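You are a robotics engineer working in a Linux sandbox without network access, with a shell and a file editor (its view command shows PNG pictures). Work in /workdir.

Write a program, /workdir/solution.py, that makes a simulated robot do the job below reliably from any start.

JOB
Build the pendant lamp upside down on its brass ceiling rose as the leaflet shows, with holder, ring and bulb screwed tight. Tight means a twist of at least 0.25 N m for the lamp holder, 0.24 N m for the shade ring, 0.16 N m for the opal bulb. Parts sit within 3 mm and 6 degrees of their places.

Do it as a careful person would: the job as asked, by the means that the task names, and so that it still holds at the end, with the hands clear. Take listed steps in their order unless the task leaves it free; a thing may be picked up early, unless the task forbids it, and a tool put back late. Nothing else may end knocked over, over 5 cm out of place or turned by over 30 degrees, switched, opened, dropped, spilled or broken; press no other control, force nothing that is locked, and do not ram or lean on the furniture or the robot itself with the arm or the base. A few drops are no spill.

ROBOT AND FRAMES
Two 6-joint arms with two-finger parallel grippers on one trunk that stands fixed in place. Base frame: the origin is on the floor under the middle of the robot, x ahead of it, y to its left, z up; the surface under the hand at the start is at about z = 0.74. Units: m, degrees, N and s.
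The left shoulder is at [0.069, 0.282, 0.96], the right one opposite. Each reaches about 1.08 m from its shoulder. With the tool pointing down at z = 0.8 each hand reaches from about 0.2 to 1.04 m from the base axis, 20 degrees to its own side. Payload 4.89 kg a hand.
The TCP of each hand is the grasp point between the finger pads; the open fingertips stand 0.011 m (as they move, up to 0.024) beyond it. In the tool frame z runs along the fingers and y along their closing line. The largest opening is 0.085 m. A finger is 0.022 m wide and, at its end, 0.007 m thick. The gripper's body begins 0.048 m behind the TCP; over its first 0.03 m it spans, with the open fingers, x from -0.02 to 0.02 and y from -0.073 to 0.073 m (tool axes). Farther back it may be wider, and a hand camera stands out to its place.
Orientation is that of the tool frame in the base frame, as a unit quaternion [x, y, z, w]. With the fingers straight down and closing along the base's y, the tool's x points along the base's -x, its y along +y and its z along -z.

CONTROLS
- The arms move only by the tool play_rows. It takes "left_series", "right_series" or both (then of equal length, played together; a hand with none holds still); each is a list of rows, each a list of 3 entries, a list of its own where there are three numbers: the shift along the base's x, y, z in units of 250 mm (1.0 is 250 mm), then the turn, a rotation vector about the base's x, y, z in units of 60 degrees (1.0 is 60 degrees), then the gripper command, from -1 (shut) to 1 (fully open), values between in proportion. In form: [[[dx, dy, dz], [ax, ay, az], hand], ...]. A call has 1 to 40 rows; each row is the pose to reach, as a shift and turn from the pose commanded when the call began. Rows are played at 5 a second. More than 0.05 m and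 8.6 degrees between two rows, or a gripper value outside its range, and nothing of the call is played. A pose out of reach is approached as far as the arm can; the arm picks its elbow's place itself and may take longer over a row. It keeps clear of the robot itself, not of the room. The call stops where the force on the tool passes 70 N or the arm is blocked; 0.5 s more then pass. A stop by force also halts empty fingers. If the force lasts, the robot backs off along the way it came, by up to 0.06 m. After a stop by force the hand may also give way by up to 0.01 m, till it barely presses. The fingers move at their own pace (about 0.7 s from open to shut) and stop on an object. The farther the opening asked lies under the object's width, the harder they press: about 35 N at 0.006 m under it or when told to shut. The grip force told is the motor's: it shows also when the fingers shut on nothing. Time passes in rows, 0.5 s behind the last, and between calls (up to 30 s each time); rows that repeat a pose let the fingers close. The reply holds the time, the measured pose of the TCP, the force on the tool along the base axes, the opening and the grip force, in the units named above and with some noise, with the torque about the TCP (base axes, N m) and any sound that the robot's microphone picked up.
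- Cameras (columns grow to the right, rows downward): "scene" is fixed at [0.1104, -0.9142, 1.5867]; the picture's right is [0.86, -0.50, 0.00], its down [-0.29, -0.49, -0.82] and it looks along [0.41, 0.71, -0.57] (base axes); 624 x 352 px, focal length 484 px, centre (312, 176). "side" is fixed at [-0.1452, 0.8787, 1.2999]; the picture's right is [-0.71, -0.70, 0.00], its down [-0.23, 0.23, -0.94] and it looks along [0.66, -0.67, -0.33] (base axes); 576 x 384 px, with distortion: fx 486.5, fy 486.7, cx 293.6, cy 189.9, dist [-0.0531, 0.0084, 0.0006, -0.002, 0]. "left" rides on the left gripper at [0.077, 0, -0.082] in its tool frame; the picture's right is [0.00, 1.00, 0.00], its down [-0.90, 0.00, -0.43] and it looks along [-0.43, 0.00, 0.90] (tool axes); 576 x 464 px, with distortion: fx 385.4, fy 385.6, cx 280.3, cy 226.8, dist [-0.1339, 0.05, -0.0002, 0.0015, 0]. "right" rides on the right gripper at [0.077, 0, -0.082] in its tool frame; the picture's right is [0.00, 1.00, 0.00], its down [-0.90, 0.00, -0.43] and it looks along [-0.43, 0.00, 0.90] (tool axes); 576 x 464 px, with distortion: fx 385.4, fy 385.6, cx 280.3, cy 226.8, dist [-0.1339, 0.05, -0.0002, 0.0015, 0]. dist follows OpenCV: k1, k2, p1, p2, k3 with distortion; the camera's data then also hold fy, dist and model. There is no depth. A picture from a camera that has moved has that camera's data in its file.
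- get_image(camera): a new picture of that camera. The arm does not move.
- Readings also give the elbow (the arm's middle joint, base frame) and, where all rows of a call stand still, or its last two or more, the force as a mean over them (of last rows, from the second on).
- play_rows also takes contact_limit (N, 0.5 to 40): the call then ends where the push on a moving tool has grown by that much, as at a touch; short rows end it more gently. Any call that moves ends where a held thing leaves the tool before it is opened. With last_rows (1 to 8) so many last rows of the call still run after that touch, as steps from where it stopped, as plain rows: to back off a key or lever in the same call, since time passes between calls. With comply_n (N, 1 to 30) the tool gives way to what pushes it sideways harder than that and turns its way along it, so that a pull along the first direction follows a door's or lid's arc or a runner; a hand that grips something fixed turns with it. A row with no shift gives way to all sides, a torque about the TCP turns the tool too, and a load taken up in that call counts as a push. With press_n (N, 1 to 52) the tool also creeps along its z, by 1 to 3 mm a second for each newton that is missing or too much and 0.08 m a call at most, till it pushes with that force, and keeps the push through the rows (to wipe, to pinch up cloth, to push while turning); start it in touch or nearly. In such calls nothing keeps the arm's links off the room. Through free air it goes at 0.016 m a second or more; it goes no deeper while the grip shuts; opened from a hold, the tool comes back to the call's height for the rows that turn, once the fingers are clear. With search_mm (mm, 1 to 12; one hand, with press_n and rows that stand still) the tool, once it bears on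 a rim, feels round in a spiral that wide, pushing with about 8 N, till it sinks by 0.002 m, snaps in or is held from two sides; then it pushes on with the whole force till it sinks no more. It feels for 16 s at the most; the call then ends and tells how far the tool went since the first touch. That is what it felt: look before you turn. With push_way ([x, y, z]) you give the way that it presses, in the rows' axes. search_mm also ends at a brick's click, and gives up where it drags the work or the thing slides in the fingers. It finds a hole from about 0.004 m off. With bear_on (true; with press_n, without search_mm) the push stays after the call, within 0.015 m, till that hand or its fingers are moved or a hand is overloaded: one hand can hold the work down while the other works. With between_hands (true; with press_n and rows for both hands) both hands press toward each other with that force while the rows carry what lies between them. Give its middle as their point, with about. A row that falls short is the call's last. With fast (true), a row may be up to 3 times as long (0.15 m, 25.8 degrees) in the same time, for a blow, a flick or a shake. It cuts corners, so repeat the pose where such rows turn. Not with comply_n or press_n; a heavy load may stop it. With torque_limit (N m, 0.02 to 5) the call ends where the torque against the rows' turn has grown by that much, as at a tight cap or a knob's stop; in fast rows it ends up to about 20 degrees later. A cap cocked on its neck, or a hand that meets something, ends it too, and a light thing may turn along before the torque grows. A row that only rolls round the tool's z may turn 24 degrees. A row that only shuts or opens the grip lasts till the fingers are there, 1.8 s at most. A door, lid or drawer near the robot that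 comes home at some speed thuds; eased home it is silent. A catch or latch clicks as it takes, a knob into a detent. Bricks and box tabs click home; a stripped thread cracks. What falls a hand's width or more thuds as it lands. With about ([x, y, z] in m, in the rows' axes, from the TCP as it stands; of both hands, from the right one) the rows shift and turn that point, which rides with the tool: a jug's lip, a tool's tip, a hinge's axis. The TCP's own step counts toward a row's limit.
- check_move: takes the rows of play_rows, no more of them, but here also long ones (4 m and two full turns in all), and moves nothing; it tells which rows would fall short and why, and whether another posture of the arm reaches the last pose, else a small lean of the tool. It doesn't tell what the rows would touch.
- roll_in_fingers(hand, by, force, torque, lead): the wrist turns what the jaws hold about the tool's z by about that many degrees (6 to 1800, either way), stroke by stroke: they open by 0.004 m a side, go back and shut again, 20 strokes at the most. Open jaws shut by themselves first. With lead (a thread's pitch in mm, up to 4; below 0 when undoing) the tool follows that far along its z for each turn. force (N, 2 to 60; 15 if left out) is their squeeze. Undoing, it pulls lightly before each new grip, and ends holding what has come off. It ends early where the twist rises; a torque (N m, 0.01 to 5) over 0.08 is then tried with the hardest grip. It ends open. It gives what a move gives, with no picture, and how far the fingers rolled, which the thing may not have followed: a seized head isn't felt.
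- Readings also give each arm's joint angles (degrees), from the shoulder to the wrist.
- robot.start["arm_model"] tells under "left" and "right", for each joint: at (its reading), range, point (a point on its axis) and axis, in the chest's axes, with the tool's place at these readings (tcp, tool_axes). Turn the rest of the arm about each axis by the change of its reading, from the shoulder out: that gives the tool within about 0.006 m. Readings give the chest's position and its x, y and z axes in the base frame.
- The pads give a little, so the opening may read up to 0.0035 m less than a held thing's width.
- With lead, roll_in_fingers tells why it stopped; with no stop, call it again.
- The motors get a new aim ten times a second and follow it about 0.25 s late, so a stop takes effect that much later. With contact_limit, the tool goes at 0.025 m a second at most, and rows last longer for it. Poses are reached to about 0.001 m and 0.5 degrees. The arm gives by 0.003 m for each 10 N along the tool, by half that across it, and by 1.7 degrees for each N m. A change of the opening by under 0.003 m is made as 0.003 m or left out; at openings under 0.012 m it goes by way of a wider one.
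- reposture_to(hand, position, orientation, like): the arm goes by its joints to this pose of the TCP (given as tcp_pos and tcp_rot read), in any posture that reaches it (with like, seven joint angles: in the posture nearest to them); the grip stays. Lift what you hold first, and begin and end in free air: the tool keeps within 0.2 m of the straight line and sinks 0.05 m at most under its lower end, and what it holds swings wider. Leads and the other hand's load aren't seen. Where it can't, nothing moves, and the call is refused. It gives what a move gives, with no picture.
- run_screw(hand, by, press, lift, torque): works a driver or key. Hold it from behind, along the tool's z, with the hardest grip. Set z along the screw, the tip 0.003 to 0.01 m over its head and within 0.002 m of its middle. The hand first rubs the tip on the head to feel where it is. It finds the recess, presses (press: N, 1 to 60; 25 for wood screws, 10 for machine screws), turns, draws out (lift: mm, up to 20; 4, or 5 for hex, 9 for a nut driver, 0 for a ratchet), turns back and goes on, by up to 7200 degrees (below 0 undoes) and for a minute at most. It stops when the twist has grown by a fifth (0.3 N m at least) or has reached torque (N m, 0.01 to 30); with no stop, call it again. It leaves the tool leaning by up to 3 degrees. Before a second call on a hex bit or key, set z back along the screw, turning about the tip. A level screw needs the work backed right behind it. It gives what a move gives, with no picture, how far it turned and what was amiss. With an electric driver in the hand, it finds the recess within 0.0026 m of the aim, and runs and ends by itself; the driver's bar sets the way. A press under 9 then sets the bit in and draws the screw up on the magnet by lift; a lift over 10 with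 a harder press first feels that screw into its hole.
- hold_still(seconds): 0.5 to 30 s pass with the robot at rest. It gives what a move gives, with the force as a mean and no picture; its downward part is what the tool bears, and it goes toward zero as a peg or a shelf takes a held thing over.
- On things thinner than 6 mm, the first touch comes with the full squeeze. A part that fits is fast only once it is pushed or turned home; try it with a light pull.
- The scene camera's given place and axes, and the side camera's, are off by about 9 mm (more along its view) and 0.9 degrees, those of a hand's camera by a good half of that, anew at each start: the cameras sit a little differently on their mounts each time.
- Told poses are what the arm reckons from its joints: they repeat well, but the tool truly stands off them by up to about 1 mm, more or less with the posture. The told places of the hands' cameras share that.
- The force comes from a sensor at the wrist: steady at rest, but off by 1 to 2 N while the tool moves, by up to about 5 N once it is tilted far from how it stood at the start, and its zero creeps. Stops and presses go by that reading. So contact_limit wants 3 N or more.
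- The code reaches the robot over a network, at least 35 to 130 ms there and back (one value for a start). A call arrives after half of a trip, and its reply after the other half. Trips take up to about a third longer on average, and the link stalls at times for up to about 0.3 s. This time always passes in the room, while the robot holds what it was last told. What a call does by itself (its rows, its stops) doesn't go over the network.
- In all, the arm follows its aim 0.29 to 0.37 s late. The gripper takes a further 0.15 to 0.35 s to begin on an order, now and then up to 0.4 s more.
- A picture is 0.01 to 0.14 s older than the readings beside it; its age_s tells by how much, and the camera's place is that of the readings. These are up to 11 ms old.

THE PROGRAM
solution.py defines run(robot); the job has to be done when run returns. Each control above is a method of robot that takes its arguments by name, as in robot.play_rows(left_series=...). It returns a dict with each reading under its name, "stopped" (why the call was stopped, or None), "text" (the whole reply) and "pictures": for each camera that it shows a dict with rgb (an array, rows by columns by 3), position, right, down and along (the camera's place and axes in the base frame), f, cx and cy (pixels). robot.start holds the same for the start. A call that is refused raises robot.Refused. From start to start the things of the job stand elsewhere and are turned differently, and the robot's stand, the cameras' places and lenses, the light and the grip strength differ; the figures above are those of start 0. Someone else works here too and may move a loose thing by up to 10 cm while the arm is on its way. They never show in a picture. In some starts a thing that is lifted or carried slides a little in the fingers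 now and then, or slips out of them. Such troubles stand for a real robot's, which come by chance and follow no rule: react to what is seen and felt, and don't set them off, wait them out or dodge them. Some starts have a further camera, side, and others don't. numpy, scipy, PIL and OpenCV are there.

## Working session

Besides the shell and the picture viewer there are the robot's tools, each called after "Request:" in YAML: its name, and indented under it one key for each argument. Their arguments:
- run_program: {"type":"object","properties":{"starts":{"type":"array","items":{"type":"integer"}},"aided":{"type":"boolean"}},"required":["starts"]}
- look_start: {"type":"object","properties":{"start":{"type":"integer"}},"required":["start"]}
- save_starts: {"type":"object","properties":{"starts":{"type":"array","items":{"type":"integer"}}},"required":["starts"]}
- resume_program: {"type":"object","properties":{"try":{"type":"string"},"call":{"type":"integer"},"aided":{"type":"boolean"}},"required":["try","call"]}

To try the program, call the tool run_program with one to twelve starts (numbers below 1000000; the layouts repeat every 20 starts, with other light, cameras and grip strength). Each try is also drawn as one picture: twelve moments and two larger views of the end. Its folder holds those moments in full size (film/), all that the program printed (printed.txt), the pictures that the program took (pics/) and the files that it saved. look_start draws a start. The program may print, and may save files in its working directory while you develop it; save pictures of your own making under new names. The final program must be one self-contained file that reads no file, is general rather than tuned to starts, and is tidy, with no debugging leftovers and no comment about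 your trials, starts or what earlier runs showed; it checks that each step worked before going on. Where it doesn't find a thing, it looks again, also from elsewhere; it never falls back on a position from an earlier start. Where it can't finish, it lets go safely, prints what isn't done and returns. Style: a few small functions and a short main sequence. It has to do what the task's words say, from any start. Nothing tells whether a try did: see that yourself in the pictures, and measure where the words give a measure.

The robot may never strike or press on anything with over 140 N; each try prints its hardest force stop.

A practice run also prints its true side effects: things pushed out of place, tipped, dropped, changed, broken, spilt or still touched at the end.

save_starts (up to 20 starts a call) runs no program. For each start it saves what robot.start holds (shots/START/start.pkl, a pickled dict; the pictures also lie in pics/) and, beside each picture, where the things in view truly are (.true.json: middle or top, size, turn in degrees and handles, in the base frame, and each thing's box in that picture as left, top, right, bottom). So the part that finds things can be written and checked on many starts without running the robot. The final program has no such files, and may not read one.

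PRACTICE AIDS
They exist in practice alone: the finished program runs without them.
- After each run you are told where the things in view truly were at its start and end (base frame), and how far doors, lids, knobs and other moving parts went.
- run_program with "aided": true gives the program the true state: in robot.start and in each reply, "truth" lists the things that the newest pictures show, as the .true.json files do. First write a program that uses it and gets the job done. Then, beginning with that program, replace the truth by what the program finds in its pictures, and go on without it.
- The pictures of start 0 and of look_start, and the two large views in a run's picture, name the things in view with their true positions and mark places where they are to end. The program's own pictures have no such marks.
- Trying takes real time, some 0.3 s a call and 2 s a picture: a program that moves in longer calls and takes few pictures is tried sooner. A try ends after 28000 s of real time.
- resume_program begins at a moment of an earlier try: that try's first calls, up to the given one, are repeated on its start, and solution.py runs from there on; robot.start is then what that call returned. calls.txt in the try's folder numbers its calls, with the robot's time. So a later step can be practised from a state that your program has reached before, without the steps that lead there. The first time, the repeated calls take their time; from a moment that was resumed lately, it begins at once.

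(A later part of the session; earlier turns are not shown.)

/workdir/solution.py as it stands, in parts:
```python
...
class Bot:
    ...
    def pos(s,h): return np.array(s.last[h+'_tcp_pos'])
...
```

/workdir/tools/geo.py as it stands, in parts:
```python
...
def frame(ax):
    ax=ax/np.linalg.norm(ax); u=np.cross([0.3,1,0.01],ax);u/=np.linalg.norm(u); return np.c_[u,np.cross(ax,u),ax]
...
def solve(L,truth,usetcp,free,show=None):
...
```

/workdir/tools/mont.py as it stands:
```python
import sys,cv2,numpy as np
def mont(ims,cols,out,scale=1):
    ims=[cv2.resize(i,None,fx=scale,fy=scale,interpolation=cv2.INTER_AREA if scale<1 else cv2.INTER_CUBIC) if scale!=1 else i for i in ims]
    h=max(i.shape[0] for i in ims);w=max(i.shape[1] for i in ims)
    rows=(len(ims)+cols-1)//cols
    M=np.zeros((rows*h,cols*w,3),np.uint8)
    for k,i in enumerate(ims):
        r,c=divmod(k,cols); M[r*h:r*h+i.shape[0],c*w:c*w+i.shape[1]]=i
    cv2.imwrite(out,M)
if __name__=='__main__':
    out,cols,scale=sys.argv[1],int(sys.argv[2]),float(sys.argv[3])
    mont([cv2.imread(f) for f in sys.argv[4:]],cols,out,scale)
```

Request:
run_program:
  starts: [0]
  aided: true

```text
start 0: the program ran to its end; ended at 54 s after 45 calls; force stops 0; side effects: none; picture: runs/004_start0/film.png
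truly, at the start (base frame, m): brass ceiling rose middle [0.707, -0.062, 0.789], turned -17.0 degrees; brass collar middle [0.547, 0.011, 0.748], turned 63.0 degrees; walnut sleeve middle [0.785, 0.295, 0.757], turned -116.0 degrees; knurled spacer middle [0.641, 0.339, 0.747], turned -71.0 degrees; brass gallery middle [0.633, 0.101, 0.75], turned -91.0 degrees; shade gasket middle [0.793, 0.187, 0.757], turned -110.0 degrees; shade gasket middle [0.761, 0.101, 0.757], turned -110.0 degrees; green glass shade middle [0.734, -0.273, 0.764], turned -11.0 degrees; lamp holder middle [0.59, 0.266, 0.768], turned 88.0 degrees; shade ring middle [0.532, 0.115, 0.747], turned -116.0 degrees; opal bulb middle [0.535, -0.22, 0.761], turned -105.0 degrees; bulb holder middle [0.565, -0.31, 0.752], turned -90.0 degrees; gasket holder middle [0.777, 0.144, 0.747], turned -110.0 degrees
truly, at the end (base frame, m): brass ceiling rose middle [0.6, -0.085, 0.789], turned 33.0 degrees; brass collar middle [0.547, 0.011, 0.748], turned 63.0 degrees; walnut sleeve middle [0.785, 0.295, 0.757], turned -116.0 degrees; knurled spacer middle [0.641, 0.339, 0.747], turned -71.0 degrees; brass gallery middle [0.633, 0.101, 0.75], turned -91.0 degrees; shade gasket middle [0.793, 0.187, 0.757], turned -110.0 degrees; shade gasket middle [0.761, 0.101, 0.757], turned -110.0 degrees; green glass shade middle [0.734, -0.273, 0.764], turned -11.0 degrees; lamp holder middle [0.59, 0.266, 0.768], turned 88.0 degrees; shade ring middle [0.532, 0.115, 0.747], turned -116.0 degrees; opal bulb middle [0.535, -0.22, 0.761], turned -105.0 degrees; bulb holder middle [0.565, -0.31, 0.752], turned -90.0 degrees; gasket holder middle [0.777, 0.144, 0.747], turned -110.0 degrees; pendant leaflet middle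 [1.002, -0.141, 0.873], turned -94.0 degrees
p 0.0252 0.1 j7 20.5 None
touch t 26.6 [ 0.5603 -0.0904  0.7637] [ 0.   0.  -0.1] F [0.0, 0.8, 0.8] T [-0.11, -0.02, 0.03] gap 0.0252 0.0 j7 20.5 stopped in row 7 (right hand): the force on the tool changed by as much as was asked; the commanded pose now lies on the row's line, as far along as the tool got
0.01 t 29.2 [ 0.5601 -0.0903  0.7722] [ 0.1  0.  -0.1] F [0.0, 1.0, 0.6] T [-0.16, 0.0, -0.01] gap 0.0105 0.1 j7 20.5 None
touch t 31.1 [ 0.5601 -0.0903  0.764 ] [ 0.1  0.  -0.1] F [-0.6, 0.8, 1.6] T [-0.13, -0.06, 0.01] gap 0.0105 0.0 j7 20.5 stopped in row 6 (right hand): the force on the tool changed by as much as was asked; the commanded pose now lies on the row's line, as far along as the tool got
0 t 33.5 [ 0.5594 -0.0897  0.7724] [ 0.1  0.  -0.1] F [-0.1, 1.0, -0.6] T [-0.15, -0.01, 0.0] gap 0.0 25.5 j7 20.6 None
touch t 35.4 [ 0.5598 -0.09    0.7635] [ 0.1  0.  -0.1] F [-0.1, 0.8, 1.2] T [-0.16, -0.06, 0.02] gap 0.0 26.0 j7 20.6 stopped in row 6 (right hand): the force on the tool changed by as much as was asked; the commanded pose now lies on the row's line, as far along as the tool got
 t 42.0 [ 0.707  -0.0626  0.8203] [ 0.1  0.  -0.1] F [0.2, 0.8, 0.6] T [-0.11, 0.03, 0.01] gap 0.0399 0.1 j7 18.5 None
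shut t 43.9 [ 0.707  -0.0625  0.82  ] [ 0.1  0.  -0.1] F [0.6, 1.4, 0.8] T [-0.23, 0.09, -0.01] gap 0.0092 34.6 j7 18.6 None
lift t 45.9 [ 0.7072 -0.062   0.8296] [ 0.1  0.  -0.1] F [0.3, 0.5, -5.3] T [-0.08, 0.03, 0.0] gap 0.0092 35.0 j7 18.6 None
t: 45.9
left_tcp_pos: [0.5761, 0.3179, 1.0883]
left_tcp_rot: [0.0, 1.0, 0.0, 0.0]
left_wrist_force: [-0.4, -0.3, -0.3]
left_ft_torque: [0.04, -0.04, 0.0]
left_finger_gap: 0.0853
left_grip_force: 0.0
left_joint angles: [-3.6, 2.8, 0.0, 95.2, 97.9, 90.0, -3.6]
left_elbow: [0.0809, 0.4139, 1.385]
right_tcp_pos: [0.7072, -0.062, 0.8296]
right_tcp_rot: [0.001, 1.0, 0.001, 0.0]
right_wrist_force: [0.3, 0.5, -5.3]
right_ft_torque: [-0.08, 0.03, 0.0]
right_finger_gap: 0.0092
right_grip_force: 35.0
right_joint angles: [18.5, 43.0, 0.0, 77.6, 120.5, 89.9, 18.6]
right_elbow: [0.3321, -0.322, 1.271]
right joints allow a turn about the tool's z of: [150.0, -190.0]
chest position: [0.0001, 0.0002, 0.96]
chest axes: [[1.0, 0.0, -0.0001], [0.0, 1.0, 0.0], [0.0001, 0.0, 1.0]]
weigh t 47.5 [ 0.7072 -0.062   0.8295] [ 0.1  0.  -0.1] F [0.5, 0.3, -5.3] T [-0.06, 0.05, 0.0] gap 0.0092 35.0 j7 18.6 None
 t 51.5 [ 0.5998 -0.0853  0.8201] [ 0.  -0.1 50.2] F [0.5, 0.7, -3.6] T [-0.09, 0.07, 0.02] gap 0.0092 35.3 j7 -30.6 None
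```

```bash
cd /workdir; head -20 runs/004_start0/printed.txt | cut -c1-900 | sed 's/stopped in row.*//'; python3 -c "
import cv2,glob,sys,pickle
sys.path.append('tools');from mont import mont
L=pickle.load(open('runs/004_start0/log.pkl','rb'))
ims=[p['rgb'][::-1,::-1,::-1][:260] for p in L]
mont([ims[i] for i in (0,1,2,3,4,6)],3,'tmp/a.png',1)
"
```

```text
{'stopped': None, 'text': 'right hand would fall short: row 1 (row 1: joint 3 at its end (1 is at the shoulder); short by 0.009 m and 0.0 degrees; no clear posture reaches the last pose from here; it does with the tool turned by [11.0, -11.0, 0.0] degrees about the base axes)', 'right hand would fall short': 'row 1 (row 1: joint 3 at its end (1 is at the shoulder); short by 0.009 m and 0.0 degrees; no clear posture reaches the last pose from here; it does with the tool turned by [11.0, -11.0, 0.0] degrees about the base axes)', 'pictures': {}}
{'stopped': None, 'text': 'every row is in reach', 'every row is in reach': '', 'pictures': {}}
{'stopped': None, 'text': 'every row is in reach', 'every row is in reach': '', 'pictures': {}}
{'stopped': None, 'text': 'right hand would fall short: row 3 (row 3: joint 6 at its end (1 is at the shoulder); short by 0.001 m and 81.0 degrees; another posture of the arm reaches the last pose)', 'right hand would fall short': 'row 3 (row 3: joint 6 at its end (1 is at the shoulder); short by 0.001 m and 81.0 degrees; another posture of the arm reaches the last pose)', 'pictures': {}}
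{'stopped': None, 'text': 'right hand would fall short: row 4 (row 4: the arm would meet the other arm; short by 0.1 m and 0.0 degrees; no clear posture reaches the last pose from here; it does with the tool turned by [30.0, 0.0, 0.0] degrees about the base axes)', 'right hand would fall short': 'row 4 (row 4: the arm would meet the other arm; short by 0.1 m and 0.0 degrees; no clear posture reaches the last pose from here; it does with the tool turned by [30.0, 0.0, 0.0] degrees about the base axes)', 'pictures': {}}
 t 3.1 [ 0.5596 -0.09    0.7795] [ 0.   0.  -0.1] F [0.7, 0.7, 0.0] T [-0.09, 0.09, 0.02] gap 0.0853 0.0 j7 20.5 None
0.085 t 4.0 [ 0.5596 -0.0901  0.7798] [ 0.1  0.  -0.1] F [0.7, 0.7, -0.1] T [-0.1, 0.11, 0.02] gap 0.0853 0.1 j7 20.5 None
touch t 8.0 [ 0.5601 -0.0894  0.7506] [ 0.   0.  -0.1] F [-0.1, 0.8, 1.4] T [-0.11, 0.02, -0.01] gap 0.0853 0.2 j7 20.6 
0.07 t 10.4 [ 0.5602 -0.0906  0.7719] [ 0.1  0.  -0.1] F [-0.3, 0.6, -0.3] T [-0.08, -0.06, -0.01] gap 0.0703 0.1 j7 20.5 None
touch t 13.1 [ 0.5604 -0.0906  0.7561] [ 0.   0.  -0.1] F [-0.1, 0.8, 1.1] T [-0.1, -0.03, 0.02] gap 0.0703 0.1 j7 20.5 
0.056 t 15.5 [ 0.5597 -0.0893  0.7717] [ 0.1  0.  -0.1] F [0.5, 0.4, -0.1] T [-0.04, 0.09, -0.02] gap 0.0565 0.0 j7 20.6 None
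touch t 17.9 [ 0.56   -0.0895  0.7595] [ 0.   0.  -0.1] F [-0.1, 0.7, 1.0] T [-0.09, -0.02, 0.01] gap 0.0565 0.0 j7 20.6 
0.04 t 20.2 [ 0.5598 -0.0903  0.7717] [ 0.1  0.  -0.1] F [-0.5, 0.7, -0.7] T [-0.09, -0.09, -0.02] gap 0.0403 0.1 j7 20.5 None
touch t 22.3 [ 0.56   -0.09    0.7622] [ 0.   0.  -0.1] F [-0.4, 0.5, 0.2] T [-0.08, -0.09, 0.03] gap 0.0403 0.1 j7 20.6 
0.025 t 24.7 [ 0.5596 -0.0903  0.7717] [ 0.1  0.  -0.1] F [-0.1, 0.4, 0.3] T [-0.05, -0.02, -0.01] gap 0.0252 0.1 j7 20.5 None
touch t 26.6 [ 0.5603 -0.0904  0.7637] [ 0.   0.  -0.1] F [0.0, 0.8, 0.8] T [-0.11, -0.02, 0.03] gap 0.0252 0.0 j7 20.5 
0.01 t 29.2 [ 0.5601 -0.0903  0.7722] [ 0.1  0.  -0.1] F [0.0, 1.0, 0.6] T [-0.16, 0.0, -0.01] gap 0.0105 0.1 j7 20.5 None
touch t 31.1 [ 0.5601 -0.0903  0.764 ] [ 0.1  0.  -0.1] F [-0.6, 0.8, 1.6] T [-0.13, -0.06, 0.01] gap 0.0105 0.0 j7 20.5 
0 t 33.5 [ 0.5594 -0.0897  0.7724] [ 0.1  0.  -0.1] F [-0.1, 1.0, -0.6] T [-0.15, -0.01, 0.0] gap 0.0 25.5 j7 20.6 None
touch t 35.4 [ 0.5598 -0.09    0.7635] [ 0.1  0.  -0.1] F [-0.1, 0.8, 1.2] T [-0.16, -0.06, 0.02] gap 0.0 26.0 j7 20.6 
```

View /workdir/tmp/a.png

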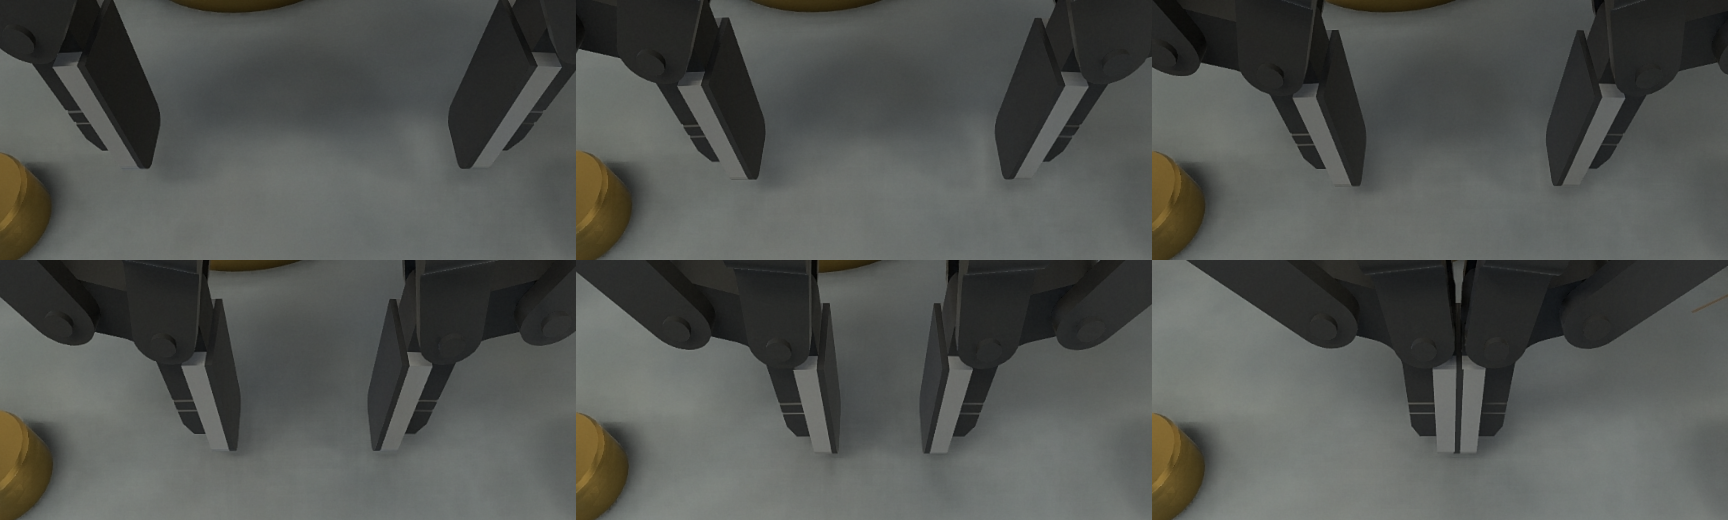

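```bash
cd /workdir; python3 -c "
import cv2,glob,sys,pickle
sys.path.append('tools');from mont import mont
ims=[cv2.imread(f'shots/{s}/pics/000_{h}.png')[::-1,::-1][40:400] for s,h in zip((1,2,4,5,7,9,10,12,14,16,17,18),['left','right','left','left','right','left','left','right','right','left','left','left'])]
mont(ims,3,'tmp/a.png',1)
"
```

```text
(no output)
```

View /workdir/tmp/a.png

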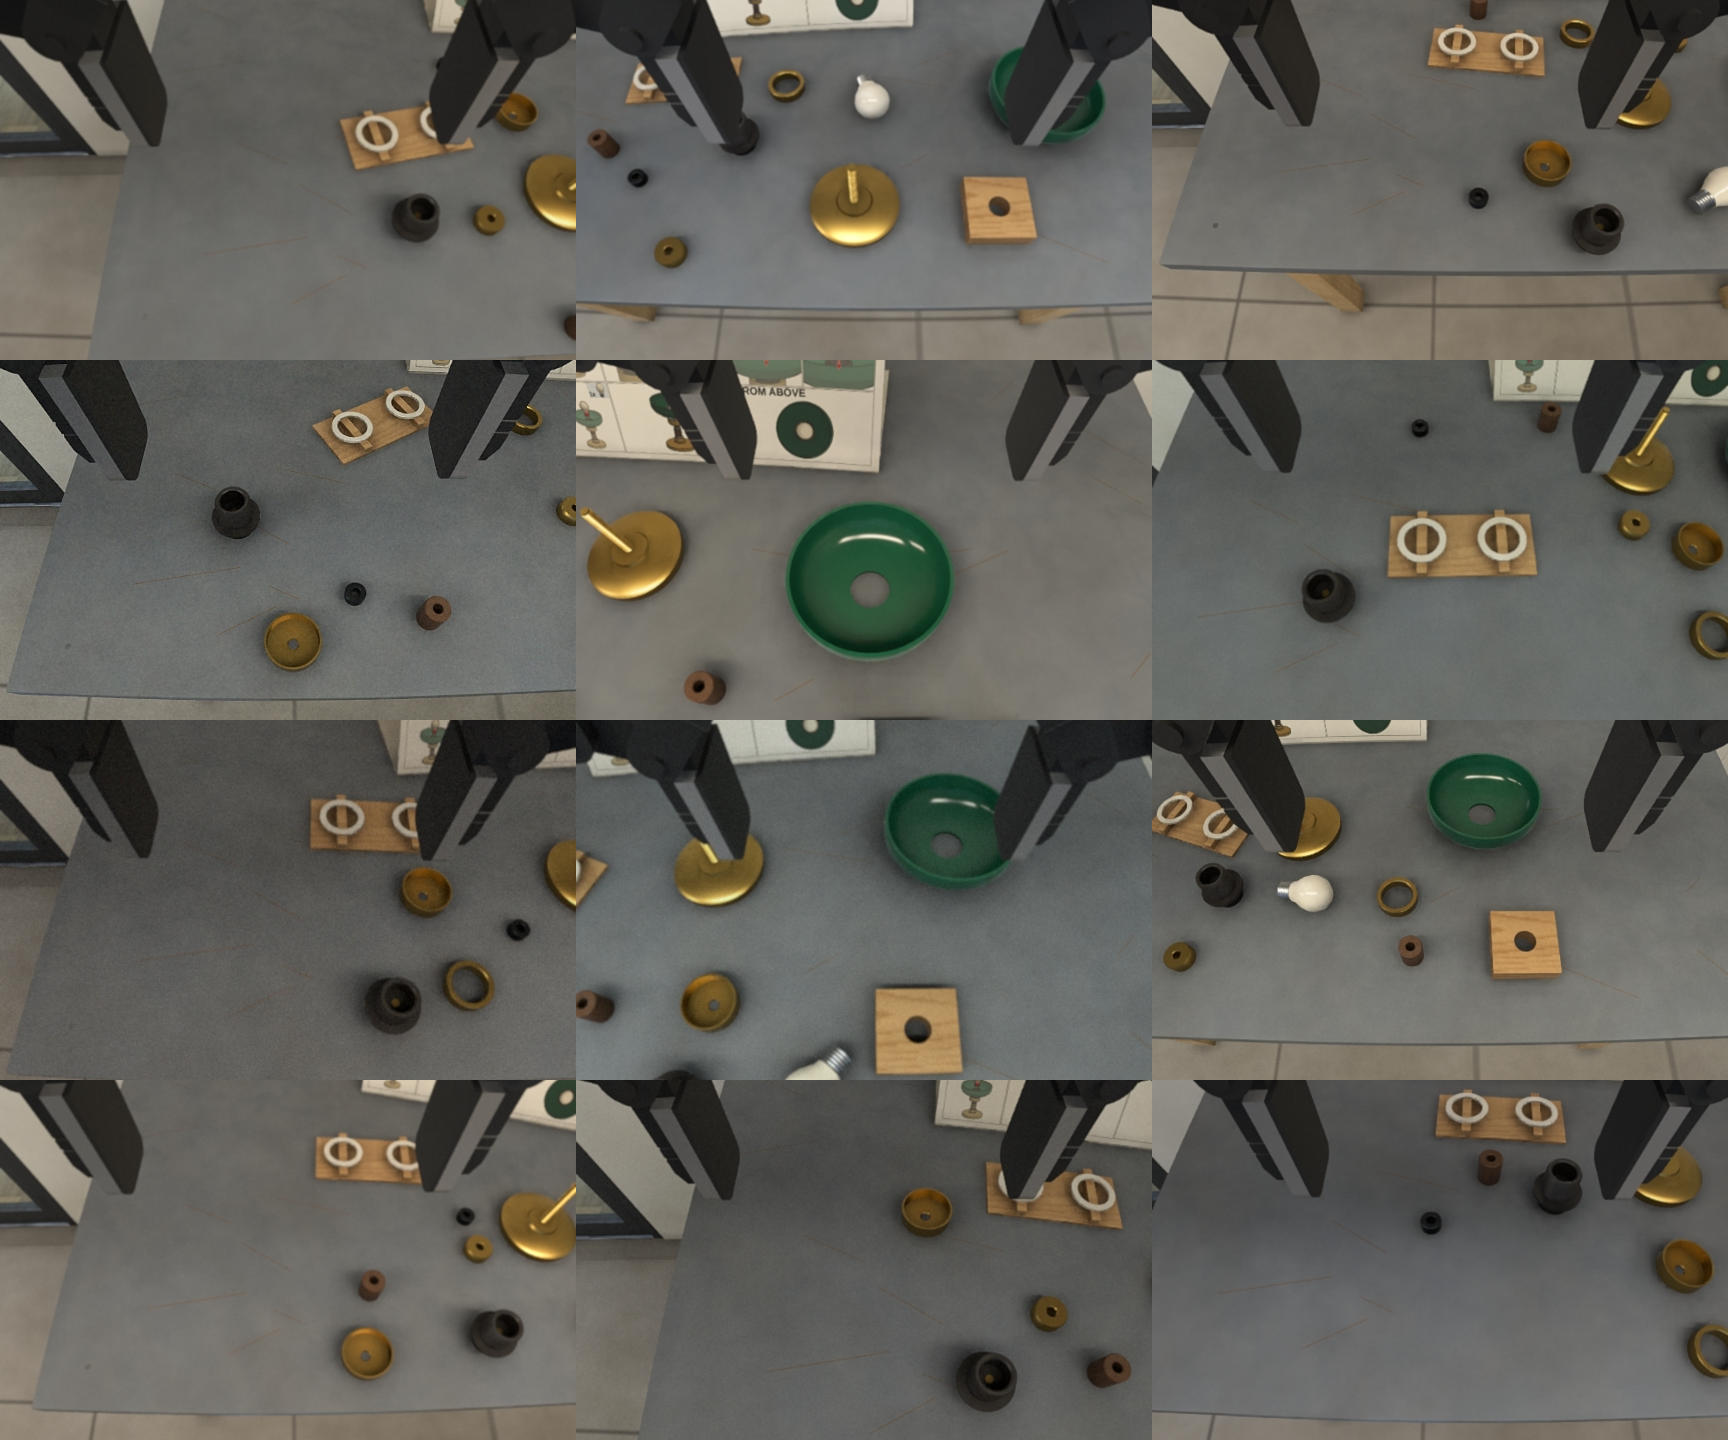

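```bash
cd /workdir; cat > src/a_shapes.py <<'E'
"""Builds the pendant lamp upside down on its ceiling rose."""
import cv2
import numpy as np
from scipy.spatial.transform import Rotation as Rot

MM = 0.001
TABLE = 0.74
X, Y, UP = np.eye(3)
DOWN = Rot.from_quat([0, 1, 0, 0])
CAMERA_AT = np.array([0.077, 0, -0.081])
CAMERA_AXES = np.array([[0, 1, 0], [-0.9027, 0, -0.4303], [-0.4303, 0, 0.9027]]).T

# Half sections of the turned parts in mm: radius, height, and 1 where the corner shows as a line.
SECTIONS = {name: np.array(corners, float) for name, corners in {
    "rose": [(0, 0, 0), (54.6, 0.5, 0), (55.1, 11.7, 1), (45, 15, 0), (33, 17.5, 0), (22, 19, 1),
             (20.1, 21.9, 1), (4.8, 22, 0), (4.8, 97.6, 0), (4.3, 99, 1), (0, 99, 0)],
    "collar": [(5.5, 0, 0), (18, 0.7, 0), (18, 15, 0), (17.2, 16, 1), (5.9, 16, 0), (5.3, 15, 1)],
    "sleeve": [(5.4, 0, 0), (14, 0.8, 0), (14, 33.3, 1), (13.3, 34, 0), (5.9, 34, 0), (5.3, 33.3, 1)],
    "spacer": [(5.3, 0, 0), (11.4, 0.7, 0), (11.5, 12.9, 0), (10.4, 14, 0), (6.2, 14, 0), (5.2, 13, 1)],
    "gallery": [(6, 0, 0), (27, 0, 0), (29, 2, 0), (29.1, 20, 1), (27, 20, 1), (27, 3, 0), (6.3, 3, 1)],
    "holder": [(0, 0, 0), (18.6, 1, 0), (18.6, 20.7, 0), (28, 20.7, 0), (28.1, 24.8, 1), (19.6, 25, 0),
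               (19.6, 53.5, 0), (17.6, 56, 0), (14.5, 56, 0), (13.4, 54.8, 1), (13.4, 35.5, 0),
               (3.8, 35.5, 1), (0, 35.5, 0)],
    "ring": [(20.4, 0, 0), (26, 0.6, 0), (25.9, 14.6, 1), (23, 15, 0), (20.2, 14.2, 1)],
    "gasket": [(20.4, 0, 0), (27.8, 0.2, 0), (28.1, 3.9, 1), (20.2, 3.9, 1)],
    "shade": [(20.5, 0, 0), (40, 0, 0), (58, 6, 0), (73.6, 16.1, 0), (78.8, 27.1, 0), (80.3, 48, 1),
              (76.8, 48, 1), (75.5, 30, 0), (69, 18, 0), (56, 9, 0), (40, 3.7, 0), (20.5, 3.7, 1)],
    "bulb": [(0, 0, 0), (10, 0, 0), (12.6, 0.9, 0), (13.1, 19.6, 1), (13.7, 20, 0), (14.7, 25.2, 0),
             (22.3, 40.5, 0), (23.9, 51.5, 0), (20.3, 63, 0), (12, 71.3, 0), (0, 74.2, 0)],
    "block": [(13.4, 0, 0), (40, 0, -1), (40, 24, -1), (13.5, 24, 1)],
}.items()}


def unit(v):
    return v / (np.linalg.norm(v, axis=-1, keepdims=True) + 1e-12)


def turn(axis, degrees):
    return Rot.from_rotvec(unit(np.asarray(axis, float)) * degrees, degrees=True)


def apart(a, b):
    """Distance between two places as seen from above."""
    return np.linalg.norm((np.asarray(a) - b)[..., :2], axis=-1)


def at_height(place, z):
    return np.array([place[0], place[1], z])


def tip_reach(gap):
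    """How far the fingertips stand beyond the TCP at this opening."""
    return np.sqrt(0.057 ** 2 - (gap / 2 - 0.006) ** 2) - 0.033


def section_raster(section):
    raster = np.zeros((440, 360), np.uint8)
    cv2.fillPoly(raster, [np.round(section[:, :2] * 4 + [4, 8]).astype(np.int32)], 1)
    raster[:, :4] = raster[:, 4:5]
    return cv2.erode(raster, np.ones((3, 3), np.uint8)) > 0


RASTERS = {name: section_raster(section) for name, section in SECTIONS.items()}


class Body:
    """A turned part: the middle of its foot and the direction of its axis."""

    def __init__(self, kind, foot, axis=UP):
        self.kind, self.foot, self.axis = kind, np.array(foot, float), unit(np.array(axis, float))
        self.radius, self.height = SECTIONS[kind][:, :2].max(0) * MM
        self.middle = self.along(self.height / 2)
        self.tilt = np.degrees(np.arccos(np.clip(self.axis[2], -1, 1)))
        side = unit(np.cross([0.31, 0.95, 0.02], self.axis))
        self.frame = np.c_[side, np.cross(self.axis, side), self.axis]
        self.support = 0.0

    def along(self, height):
        return self.foot + self.axis * height

    def moved(self, shift, spin=Rot.identity(), pivot=None):
        pivot = self.middle if pivot is None else pivot
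        return Body(self.kind, pivot + shift + spin.apply(self.foot - pivot), spin.apply(self.axis))

    def contains(self, points):
        local = (points - self.foot) @ self.frame * 4 / MM
        rows = np.clip(local[..., 2] + 8.5, 0, 439).astype(int)
        return RASTERS[self.kind][rows, np.minimum(np.hypot(local[..., 0], local[..., 1]) + 4.5, 359).astype(int)]

    def rings(self, count=24):
        """Points round every corner of the section."""
        angle = np.linspace(0, 2 * np.pi, count, endpoint=False)
        r, z = SECTIONS[self.kind][:, :2].T[:, :, None] * MM
        return self.foot + np.stack([r * np.cos(angle), r * np.sin(angle), z + 0 * angle], -1) @ self.frame.T

    def outline(self, eye):
        """Points and tangents of the lines that the part shows toward the eye, hidden ones included."""
        local = (eye - self.foot) @ self.frame / MM
        away, bearing = np.hypot(*local[:2]), np.arctan2(local[1], local[0])
        section = SECTIONS[self.kind]
        steps = np.roll(section, -1, 0) - section

        def faces(i, angle):
            return steps[i, 1] * (away * np.cos(angle - bearing) - section[i, 0]) > steps[i, 0] * (local[2] - section[i, 1])

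        found = []
        for i, ((r, z, line), (dr, dz, _)) in enumerate(zip(section, steps)):
            if line < 0:
                continue
            angle = np.linspace(0, 2 * np.pi, int(20 + 3 * r), endpoint=False)
            before, after = faces(i - 1, angle), faces(i, angle)
            found += [(r, z, a, 0, 0, 1) for a in angle[(before != after) | (before & (line > 0))] if r > 0]
            grazing = (dr * (local[2] - z) / dz + r) / away if dz else 2
            if abs(grazing) < 1 and r + r + dr > 0:
                count = max(1, int(np.hypot(dr, dz) / 2))
                found += [(r + t * dr, z + t * dz, bearing + side * np.arccos(grazing), dr, dz, 0)
                          for t in (np.arange(count) + 0.5) / count for side in (1, -1)]
        r, z, angle, dr, dz, around = np.array(found).T
        c, s = np.cos(angle), np.sin(angle)
        points = self.foot + np.c_[r * c, r * s, z] * MM @ self.frame.T
        return points, unit(np.c_[dr * c - around * s, dr * s + around * c, dz]) @ self.frame.T


E
cat > src/b_view.py <<'E'
class View:
    """A picture of a hand camera. The mount is the camera's shift and turn from its told place."""

    def __init__(self, picture, tcp, gap, mount):
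        self.picture, self.tcp = picture, np.array(tcp)
        self.told = Rot.from_matrix(np.c_[picture["right"], picture["down"], picture["along"]]).as_matrix()
        self.tool = Rot.from_matrix(self.told @ CAMERA_AXES.T)
        self.tones = cv2.GaussianBlur(np.sqrt(picture["rgb"].astype(np.float32) + 4), (0, 0), 0.8)
        self.slopes = np.stack(np.gradient(self.tones, axis=(1, 0)), -1)
        self.gap = gap
        self.set_mount(mount)

    def set_mount(self, mount):
        self.axes = self.told @ Rot.from_rotvec(mount[3:]).as_matrix()
        self.eye = self.tcp + self.tool.apply(CAMERA_AT) + self.told @ mount[:3]
        self.open = self.past_fingers(1.2 * MM if mount.any() else 7 * MM)

    def past_fingers(self, margin):
        """The mask of the pixels that the gripper doesn't hide."""
        mask = np.ones(self.tones.shape[:2], np.uint8)
        pad, tip = self.gap / 2 - margin, tip_reach(self.gap) + margin
        finger = (0.011, [(pad, tip), (pad + 0.013 + 2 * margin, tip), (pad, tip - 0.04), (pad + 0.019 + 2 * margin, tip - 0.04)])
        links = (0.02, [(pad, tip - 0.037), (pad + 0.036 + 2 * margin, tip - 0.042), (0.075, -0.05), (min(pad, 0.006), -0.05)])
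        for side in (1, -1):
            for half, corners in (finger, links):
                box = [(x, side * y, z) for y, z in corners for x in (half + margin, -half - margin)]
                pixels = self.project(self.tcp + self.tool.apply(box)).astype(np.int32)
                cv2.fillConvexPoly(mask, cv2.convexHull(pixels), 0)
        mask[:3] = mask[-3:] = mask[:, :3] = mask[:, -3:] = 0
        return mask > 0

    def project(self, points):
        p = self.picture
        local = (points - self.eye) @ self.axes
        x, y = np.moveaxis(local[..., :2] / np.maximum(local[..., 2:], 0.005), -1, 0)
        k1, k2, p1, p2, k3 = p.get("dist", np.zeros(5))
        r = np.minimum(x * x + y * y, 1.5)
        gain = 1 + r * (k1 + r * (k2 + r * k3))
        u = x * gain + 2 * p1 * x * y + p2 * (r + 2 * x * x)
        v = y * gain + p1 * (r + 2 * y * y) + 2 * p2 * x * y
        return np.stack([u * p["f"] + p["cx"], v * p.get("fy", p["f"]) + p["cy"]], -1)

    def lines(self, body, others=()):
        """The visible points of a part's outline, their pixels, and the outline's normals there."""
        points, tangents = body.outline(self.eye)
        rays = points[:, None] + unit(self.eye - points)[:, None] * np.r_[1:30:0.7, 30:160:1.5][:, None] * MM
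        seen = read(self.open, self.project(points))
        for solid in (body, *others):
            seen &= ~solid.contains(rays).any(1)
        points, pixels = points[seen], self.project(points[seen])
        ahead = unit(self.project(points + 0.1 * MM * tangents[seen]) - pixels)
        return points, pixels, ahead[:, ::-1] * [1, -1]

    def edges(self, pixels, normals, width):
        """Along each normal: how many pixels off the likeliest edge lies, and a weight for it."""
        if not len(pixels):
            return np.zeros(0), np.zeros(0)
        offsets = np.arange(-width - 1, width + 1.01, 0.25)
        spots = (pixels[:, None] + normals[:, None] * offsets[:, None]).astype(np.float32)
        tones = cv2.remap(self.tones, spots[..., 0], spots[..., 1], cv2.INTER_CUBIC, borderMode=cv2.BORDER_REPLICATE)
        rise = np.linalg.norm(tones[:, 4:] - tones[:, :-4], axis=2)
        before, here, after, offsets = rise[:, :-2], rise[:, 1:-1], rise[:, 2:], offsets[3:-3]
        peaks = (here >= before) & (here > after)
        best = np.arange(len(pixels)), (peaks * here * np.exp(-(offsets / width) ** 2)).argmax(1)
        fine = 0.125 * (before - after)[best] / np.minimum((before - 2 * here + after)[best], -1e-6)
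        return offsets[best[1]] + fine * peaks[best], np.clip(here[best] / 0.4 - 0.25, 0, 1) * peaks[best]

    def pull(self, points, normals, pivot):
        """Pixels along the normals for each unit of shift and of turn about the pivot."""
        rates = (self.project(points[:, None] + 1e-5 * np.eye(3)) - self.project(points)[:, None]) / 1e-5
        across = (rates * normals[:, None]).sum(2)
        return np.c_[across, np.cross(points - pivot, across)]


def read(image, pixels):
    """The image's values at these pixels, or at the nearest of its border."""
    columns = np.clip(pixels[..., 0] + 0.5, 0, image.shape[1] - 1).astype(int)
    return image[np.clip(pixels[..., 1] + 0.5, 0, image.shape[0] - 1).astype(int), columns]


def freedoms(shifts=(), turns=()):
    """Ways in which a part may be off, one to a row, each as long as is likely (m, degrees)."""
    return np.array([np.r_[s, 0, 0, 0] for s in shifts] + [np.r_[0, 0, 0, np.radians(t)] for t in turns])


def slide(view, body, first, second, others=()):
    """Shifts a part by up to these two vectors to where its outline best meets the picture's edges."""
    points, pixels, normals = view.lines(body, others)
    if len(points) < 10:
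        return body
    keep = slice(None, None, 1 + len(points) // 150)
    moves = [view.project(points[keep] + way) - pixels[keep] for way in (first, second)]
    counts = [2 * int(min(np.linalg.norm(m, axis=1).mean() / 1.3, 22)) + 3 for m in moves]
    a, b = (g.ravel() for g in np.meshgrid(*[np.linspace(-1, 1, n) for n in counts]))
    slopes = read(view.slopes, pixels[keep] + a[:, None, None] * moves[0] + b[:, None, None] * moves[1])
    across, along = (np.linalg.norm(np.einsum("gpcd,pd->gpc", slopes, n), axis=2)
                     for n in (normals[keep], normals[keep, ::-1] * [1, -1]))
    best = np.tanh(np.maximum(across - along, 0) / 0.7).mean(1).argmax()
    return body.moved(a[best] * first + b[best] * second)


def fit(views, body, ways, others=(), widths=(3, 2, 1.5, 1.5)):
    """Moves a part in the given ways onto the edges; its support is the share of its outline found."""
    total, support = np.zeros(len(ways)), 0.0
    for width in widths:
        rows = []
        for view in views:
            points, pixels, normals = view.lines(body, others)
            rows.append(np.c_[view.pull(points, normals, body.middle) @ ways.T, np.c_[view.edges(pixels, normals, width)]])
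        rows = np.vstack(rows)
        if len(rows) < 20:
            return body.moved(0)
        rates, offsets, strength, step = rows[:, :-2], rows[:, -2], rows[:, -1], 0 * total
        for _ in range(4):
            weighted = rates.T * strength / (1 + ((offsets - rates @ step) / (0.3 * width)) ** 2)
            step = np.linalg.solve(weighted @ rates + np.eye(len(ways)), weighted @ offsets - total)
        total, twist = total + step, step @ ways
        body = body.moved(twist[:3], Rot.from_rotvec(twist[3:]))
        support = np.mean(strength * (abs(offsets - rates @ step) < 0.9))
    body.support = support
    return body


E
cat > src/c_arm.py <<'E'
class Trouble(Exception):
    """A step didn't work."""


class Arm:
    """One arm, moved by absolute poses of its TCP."""

    def __init__(self, robot, side):
        self.robot, self.side = robot, side
        self.mount = np.zeros(6)
        self.note(robot.start)
        self.aim, self.aim_rot, self.opening = self.pos, self.rot, self.gap
        self.shoulder = np.add(robot.start["arm_model"][side]["point"][0], robot.start["chest position"])

    def note(self, reply):
        def reading(name):
            return np.array(reply[f"{self.side}_{name}"], float)
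        self.reply = reply
        self.pos, self.rot = reading("tcp_pos"), Rot.from_quat(reading("tcp_rot"))
        self.force, self.torque = reading("wrist_force"), reading("ft_torque")
        self.gap, self.wrist = float(reading("finger_gap")), reading("joint angles")[-1]

    def play(self, steps, **options):
        """Plays (shift, turn in degrees) rows from the aimed pose; tells whether all were played."""
        grip = float(np.clip(self.opening / 0.0425 - 1, -1, 1))
        rows = [[(shift / 0.25).tolist(), (spin / 60).tolist(), grip] for shift, spin in steps]
        self.note(self.robot.play_rows(**{f"{self.side}_series": rows}, **options))
        if self.reply["stopped"] or "press_n" in options:
            self.aim, self.aim_rot = self.pos, self.rot
        else:
            self.aim, self.aim_rot = self.aim + steps[-1][0], Rot.from_rotvec(steps[-1][1], degrees=True) * self.aim_rot
        return not self.reply["stopped"]

    def go(self, pos, rot=None, speed=0.2, spin_speed=40, **options):
        """Goes straight to a pose; tells whether it went all the way."""
        rot = self.aim_rot if rot is None else rot
        while True:
            shift, spin = pos - self.aim, (rot * self.aim_rot.inv()).as_rotvec(degrees=True)
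            count = int(max(np.linalg.norm(shift) / speed, np.linalg.norm(spin) / spin_speed) * 5) + 1
            done = self.play([(shift * i / count, spin * i / count) for i in range(1, min(count, 40) + 1)], **options)
            if count <= 40 or not done:
                return done

    def settle(self, pos, rot):
        """Goes to a pose and takes out what the joints' friction leaves."""
        self.go(pos, rot, speed=0.08)
        for _ in range(3):
            if np.linalg.norm(pos - self.pos) < 0.25 * MM:
                break
            self.go(self.aim + 0.8 * (pos - self.pos), rot * self.rot.inv() * self.aim_rot)

    def stay(self, rows=1, **options):
        return self.play([(np.zeros(3), np.zeros(3))] * rows, **options)

    def grip(self, opening):
        self.opening = opening
        self.stay()

    def look(self):
        picture = self.robot.get_image(camera=self.side)["pictures"][self.side]
        return View(picture, self.pos, self.gap, self.mount)


E
cat > tools/dev.py <<'E'

# ---------------------------------------------------------------- development aids
import pickle, time
np.set_printoptions(suppress=True, precision=4, linewidth=200)
LOG = []
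_look = Arm.look
def _logged_look(self):
    v = _look(self); v.n = len(LOG)
    LOG.append(dict(picture=v.picture, tcp=v.tcp, gap=v.gap, mount=self.mount.copy(), side=self.side, t=self.reply['t'], bodies=[]))
    return v
Arm.look = _logged_look
def mark(v, *bodies):
    LOG[v.n]['bodies'] += [(b.kind, b.foot, b.axis, b.support) for b in bodies]
def show(a, tag=''):
    print(f"{tag:10s} t{a.reply['t']:.0f} {a.side[0]}", (a.pos*1000).round(1), (a.rot*DOWN.inv()).as_rotvec(degrees=True).round(1), 'F', a.force, 'T', a.torque, 'gap', round(a.gap*1000, 1), a.reply[a.side+'_grip_force'], 'w', a.wrist, (a.reply['stopped'] or '')[:150], extra(a.reply))
def extra(r):
    return ' | '.join(l for l in r['text'].split('\n') if not l.startswith(('left_', 'right_', 't:', 'chest', 'stopped')) and 'joints allow' not in l)
Body.__repr__ = lambda b: f"<{b.kind} {(b.foot*1000).round(1)} ax {b.axis.round(3)} s{b.support:.2f}>"
_run = run
def run(robot):
    try:
        _run(robot)
    finally:
        pickle.dump(LOG, open('log.pkl', 'wb'))
E
cat > tools/ov.py <<'E'
import sys,pickle,glob,numpy as np,cv2
from mont import mont
src=''.join(open(f).read() for f in sorted(glob.glob('/workdir/src/[ab]*.py'))); exec(src)
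def rundir(r): return sorted(glob.glob('/workdir/runs/%03d_*'%int(r)))[-1]
def load(r): return pickle.load(open(rundir(r)+'/log.pkl','rb'))
def view(e): return View(e['picture'],e['tcp'],e['gap'],e['mount'])
def draw(e,n='',bodies=None,sc=1,dots=True):
    v=view(e); im=cv2.resize(e['picture']['rgb'][...,::-1].copy(),None,fx=sc,fy=sc,interpolation=cv2.INTER_CUBIC if sc>1 else cv2.INTER_AREA)
    B=bodies if bodies is not None else [Body(*b[:3]) for b in e['bodies']]
    if dots:
        cs,_=cv2.findContours(v.open.astype(np.uint8),cv2.RETR_LIST,cv2.CHAIN_APPROX_SIMPLE); cv2.drawContours(im,[(c*sc).astype(int) for c in cs],-1,(120,60,0))
        for b in B:
            for u in v.lines(b,[o for o in B if o is not b and o.kind!=b.kind])[1]:
                x,y=np.round((u+.5)*sc-.5).astype(int)
                if 0<=y<im.shape[0] and 0<=x<im.shape[1]: im[y,x]=(255,0,255)
    im=im[::-1,::-1].copy(); cv2.putText(im,f"{n} {e['side'][0]} t{e['t']:.0f}",(5,im.shape[0]-8),0,.5,(0,255,255)); return im
if __name__=='__main__':
    L=load(sys.argv[1]); sc=float(sys.argv[2]); cols=int(sys.argv[3]); idx=[int(i) for i in sys.argv[4:]] or range(len(L))
    mont([draw(L[i],i%len(L),sc=abs(sc),dots=sc>0) for i in idx],cols,'/workdir/tmp/a.png')
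E
cat > tmp/e0.py <<'E'
NAMES={'brass ceiling rose':'rose','brass collar':'collar','walnut sleeve':'sleeve','knurled spacer':'spacer','brass gallery':'gallery','lamp holder':'holder','shade ring':'ring','shade gasket':'gasket','green glass shade':'shade','opal bulb':'bulb','bulb holder':'block'}
P0={'rose':(707,-62),'collar':(547,11),'sleeve':(785,295),'spacer':(641,339),'gallery':(633,101),'gasket':(761,101),'shade':(734,-273),'holder':(590,266),'ring':(532,115),'block':(565,-310)}
def setup(robot):
    L,R=Arm(robot,'left'),Arm(robot,'right')
    L.mount=np.array([-5.84,7.3,.88,2.6,1.2,-.27])*MM; R.mount=np.array([1.3,3.59,7.11,.25,9.86,-1.67])*MM
    for a in (L,R):
        if robot.start[a.side+'_grip_force']>5: a.opening=max(a.gap-.006,0)
    return L,R,{k:Body(k,[v[0]*MM,v[1]*MM,.755 if k=='gasket' else TABLE]) for k,v in P0.items()}
FLAT=freedoms([X*.01,Y*.01])
def park(a): a.go(at_height(a.aim,1.0)); a.go(np.array([.55,.45 if a.side=='left' else -.45,1.0]),DOWN)
def pick(a,b,tip,width,rot=DOWN,squeeze=.007):
    a.opening=min(width+.025,.085)
    a.go(at_height(a.aim,.95)); a.go(at_height(b.foot,.95),rot); a.go(at_height(b.foot,b.foot[2]+b.height+.045))
    v=a.look(); b=fit([v],slide(v,b,X*.005,Y*.005),FLAT); mark(v,b); print(b)
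    a.settle(b.foot+UP*(tip+tip_reach(width)),rot); show(a,'at'); a.grip(width-squeeze); a.stay(2); show(a,'grip')
    held=b.moved(-a.pos,a.rot.inv(),a.pos)
    a.go(a.aim+UP*.03,speed=.08); a.stay(2); show(a,'lift')
    return inhand(a,held)[0]
def inhand(a,held,others=()):
    v=a.look(); w=held.moved(a.pos,v.tool,np.zeros(3)); tx,ty,tz=v.tool.as_matrix().T
    w=fit([v],slide(v,w,tx*.003,ty*.002,others),freedoms([tx*.003,ty*.002,tz*.002],[ty*3,tx*1]),others); mark(v,w)
    h=w.moved(-a.pos,v.tool.inv(),a.pos); h.support=w.support; print('held was',held,'is',h); return h,v,w
E
cat > tmp/e1.py <<'E'
def run(robot):
    L,R,B=setup(robot); park(R); rose=B['rose']; stack=[]
    for k,tip,seat in (('collar',.008,.022),('sleeve',.015,.038),('spacer',.004,.072),('gallery',.006,.086),('holder',.034,.089)):
        b=B[k]; width=.039 if k=='holder' else 2*b.radius
        h=pick(L,b,tip,width)
        L.go(at_height(L.aim,.94)); L.go(at_height(rose.foot,.94))
        L.settle(rose.along(.115)-DOWN.apply(h.foot),DOWN); show(L,'over')
        h,v,w=inhand(L,h); r=fit([v],rose,FLAT,[w]+stack); mark(v,r); print(r)
        L.settle(r.along(.101)-DOWN.apply(h.foot),DOWN); show(L,'over')
        L.go(L.aim-UP*.01,speed=.01,contact_limit=4); show(L,'enter')
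        if not L.reply['stopped']:
            L.go(at_height(L.aim,TABLE+seat-.002-DOWN.apply(h.foot)[2]),speed=.025,contact_limit=4); show(L,'down')
        print('foot z',L.pos[2]+DOWN.apply(h.foot)[2]-TABLE)
        if k=='holder': break
        L.grip(width+.015); L.go(at_height(L.aim,.92)); stack.append(Body(k,r.along(seat)))
    L.look()
E
cat > mk.sh <<'E'
#!/bin/bash
cd /workdir; cat src/a_*.py src/b_*.py src/c_*.py "$@" tools/dev.py > solution.py; python3 -m py_compile solution.py
E
chmod +x mk.sh; ./mk.sh tmp/e0.py tmp/e1.py
```

```text
(no output)
```

Request:
run_program:
  starts: [0]
  aided: true

```text
start 0: the program ran to its end; ended at 168 s after 131 calls; force stops 0; side effects: lamp holder is still touched; picture: runs/005_start0/film.png
truly, at the start (base frame, m): brass ceiling rose middle [0.707, -0.062, 0.789], turned -17.0 degrees; brass collar middle [0.547, 0.011, 0.748], turned 63.0 degrees; walnut sleeve middle [0.785, 0.295, 0.757], turned -116.0 degrees; knurled spacer middle [0.641, 0.339, 0.747], turned -71.0 degrees; brass gallery middle [0.633, 0.101, 0.75], turned -91.0 degrees; shade gasket middle [0.793, 0.187, 0.757], turned -110.0 degrees; shade gasket middle [0.761, 0.101, 0.757], turned -110.0 degrees; green glass shade middle [0.734, -0.273, 0.764], turned -11.0 degrees; lamp holder middle [0.59, 0.266, 0.768], turned 88.0 degrees; shade ring middle [0.532, 0.115, 0.747], turned -116.0 degrees; opal bulb middle [0.535, -0.22, 0.761], turned -105.0 degrees; bulb holder middle [0.565, -0.31, 0.752], turned -90.0 degrees; gasket holder middle [0.777, 0.144, 0.747], turned -110.0 degrees
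truly, at the end (base frame, m): brass ceiling rose middle [0.707, -0.061, 0.789], turned -17.0 degrees; brass collar middle [0.706, -0.061, 0.77], turned 68.0 degrees; walnut sleeve middle [0.707, -0.062, 0.795], turned -112.0 degrees; knurled spacer middle [0.707, -0.062, 0.819], turned -67.0 degrees; brass gallery middle [0.707, -0.061, 0.836], turned -91.0 degrees; shade gasket middle [0.793, 0.187, 0.757], turned -110.0 degrees; shade gasket middle [0.761, 0.101, 0.757], turned -110.0 degrees; green glass shade middle [0.734, -0.273, 0.764], turned -11.0 degrees; lamp holder middle [0.707, -0.061, 0.861], turned 88.0 degrees; shade ring middle [0.532, 0.115, 0.747], turned -116.0 degrees; opal bulb middle [0.535, -0.22, 0.761], turned -105.0 degrees; gasket holder middle [0.777, 0.144, 0.747], turned -110.0 degrees; bulb holder middle [0.565, -0.31, 0.752], turned -90.0 degrees; pendant leaflet middle [1.002, -0.141, 0.873], turned -94.0 degrees
 -0.1  0. ] F [-0.4 -0.3  0. ] T [ 0.04 -0.06 -0.01] gap 84.0 0.1 w 17.3  
grip       t122 l [633.3 100.1 766.2] [ 0.  -0.2  0. ] F [ 0.5 -0.4  2.8] T [-0.05  0.08  0.  ] gap 58.0 34.6 w 17.4  
lift       t124 l [632.7 100.4 795.3] [ 0.  -0.1  0. ] F [-0.3  0.5 -1.1] T [-0.06 -0.04 -0.02] gap 58.0 33.8 w 17.3  
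held was <gallery [ 0.5  0.8 26.2] ax [-0.004  0.    -1.   ] s0.00> is <gallery [ 0.4 -0.2 25.5] ax [-0.002 -0.003 -1.   ] s0.93>
over       t134 l [707.5 -61.  880.1] [0.2 0.3 0. ] F [ 0.1 -0.2 -1. ] T [ 0.04  0.02 -0.01] gap 58.0 33.8 w 27.0  
held was <gallery [ 0.4 -0.2 25.5] ax [-0.002 -0.003 -1.   ] s0.93> is <gallery [ 0.5 -0.2 25.4] ax [-0.003 -0.003 -1.   ] s0.89>
<rose [706.4 -61.1 740. ] ax [0. 0. 1.] s0.98>
over       t137 l [706.7 -60.7 866.5] [-0.1 -0.2  0. ] F [ 0.4 -0.7 -0.6] T [ 0.09  0.08 -0.01] gap 58.0 33.9 w 27.0  
enter      t139 l [707.  -61.2 856.5] [ 0.  -0.1  0. ] F [-0.1 -0.1 -0.4] T [ 0.01 -0.03 -0.01] gap 58.0 33.9 w 27.0  
down       t140 l [707.3 -61.  852.2] [ 0.  -0.2  0. ] F [-0.3 -0.1  0.8] T [0.06 0.02 0.  ] gap 58.0 34.4 w 27.0 stopped in row 2 (left hand): the force on the tool changed by as much as was asked; the commanded pose now lies on the row's line, as far along as th 
foot z 0.08676571154630697
<holder [590.1 266.3 740. ] ax [0. 0. 1.] s0.82>
at         t150 l [590.2 266.2 796.3] [-0.1  0.1 -0.1] F [0.  0.2 0.1] T [-0.03  0.03  0.  ] gap 64.0 0.0 w 2.0  
grip       t153 l [590.2 266.2 796.5] [-0.1  0.1 -0.1] F [0.  0.3 0.4] T [-0.03  0.02 -0.01] gap 38.9 33.8 w 2.0  
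lift       t155 l [590.6 266.9 826.2] [-0.1  0.1 -0.1] F [-0.5 -0.4 -0.7] T [ 0.07 -0.06 -0.02] gap 38.9 33.6 w 1.9  
held was <holder [-0.1  0.2 56.5] ax [ 0.002 -0.002 -1.   ] s0.00> is <holder [-0.1 -0.1 55.5] ax [ 0.008 -0.003 -1.   ] s0.78>
over       t162 l [706.9 -61.9 910.7] [-0.1  0.1 -0.1] F [-0.5  0.  -0.3] T [ 0.   -0.07  0.  ] gap 38.9 33.8 w 27.0  
held was <holder [-0.1 -0.1 55.5] ax [ 0.008 -0.003 -1.   ] s0.78> is <holder [ 0.  -0.1 55.6] ax [ 0.005 -0.003 -1.   ] s0.76>
<rose [706.4 -61.  740. ] ax [0. 0. 1.] s1.00>
over       t166 l [707.  -61.8 896.6] [ 0.3 -0.1  0.5] F [-0.5 -0.2 -0.6] T [ 0.02 -0.05 -0.01] gap 38.9 33.7 w 27.7  
enter      t168 l [706.9 -61.1 889.2] [ 0.2 -0.1  0.5] F [-0.3  0.9  0.4] T [-0.06 -0.01 -0.01] gap 38.9 34.5 w 27.6 stopped in row 6 (left hand): the force on the tool changed by as much as was asked; the commanded pose now lies on the row's line, as far along as th 
foot z 0.09364785499246875
```

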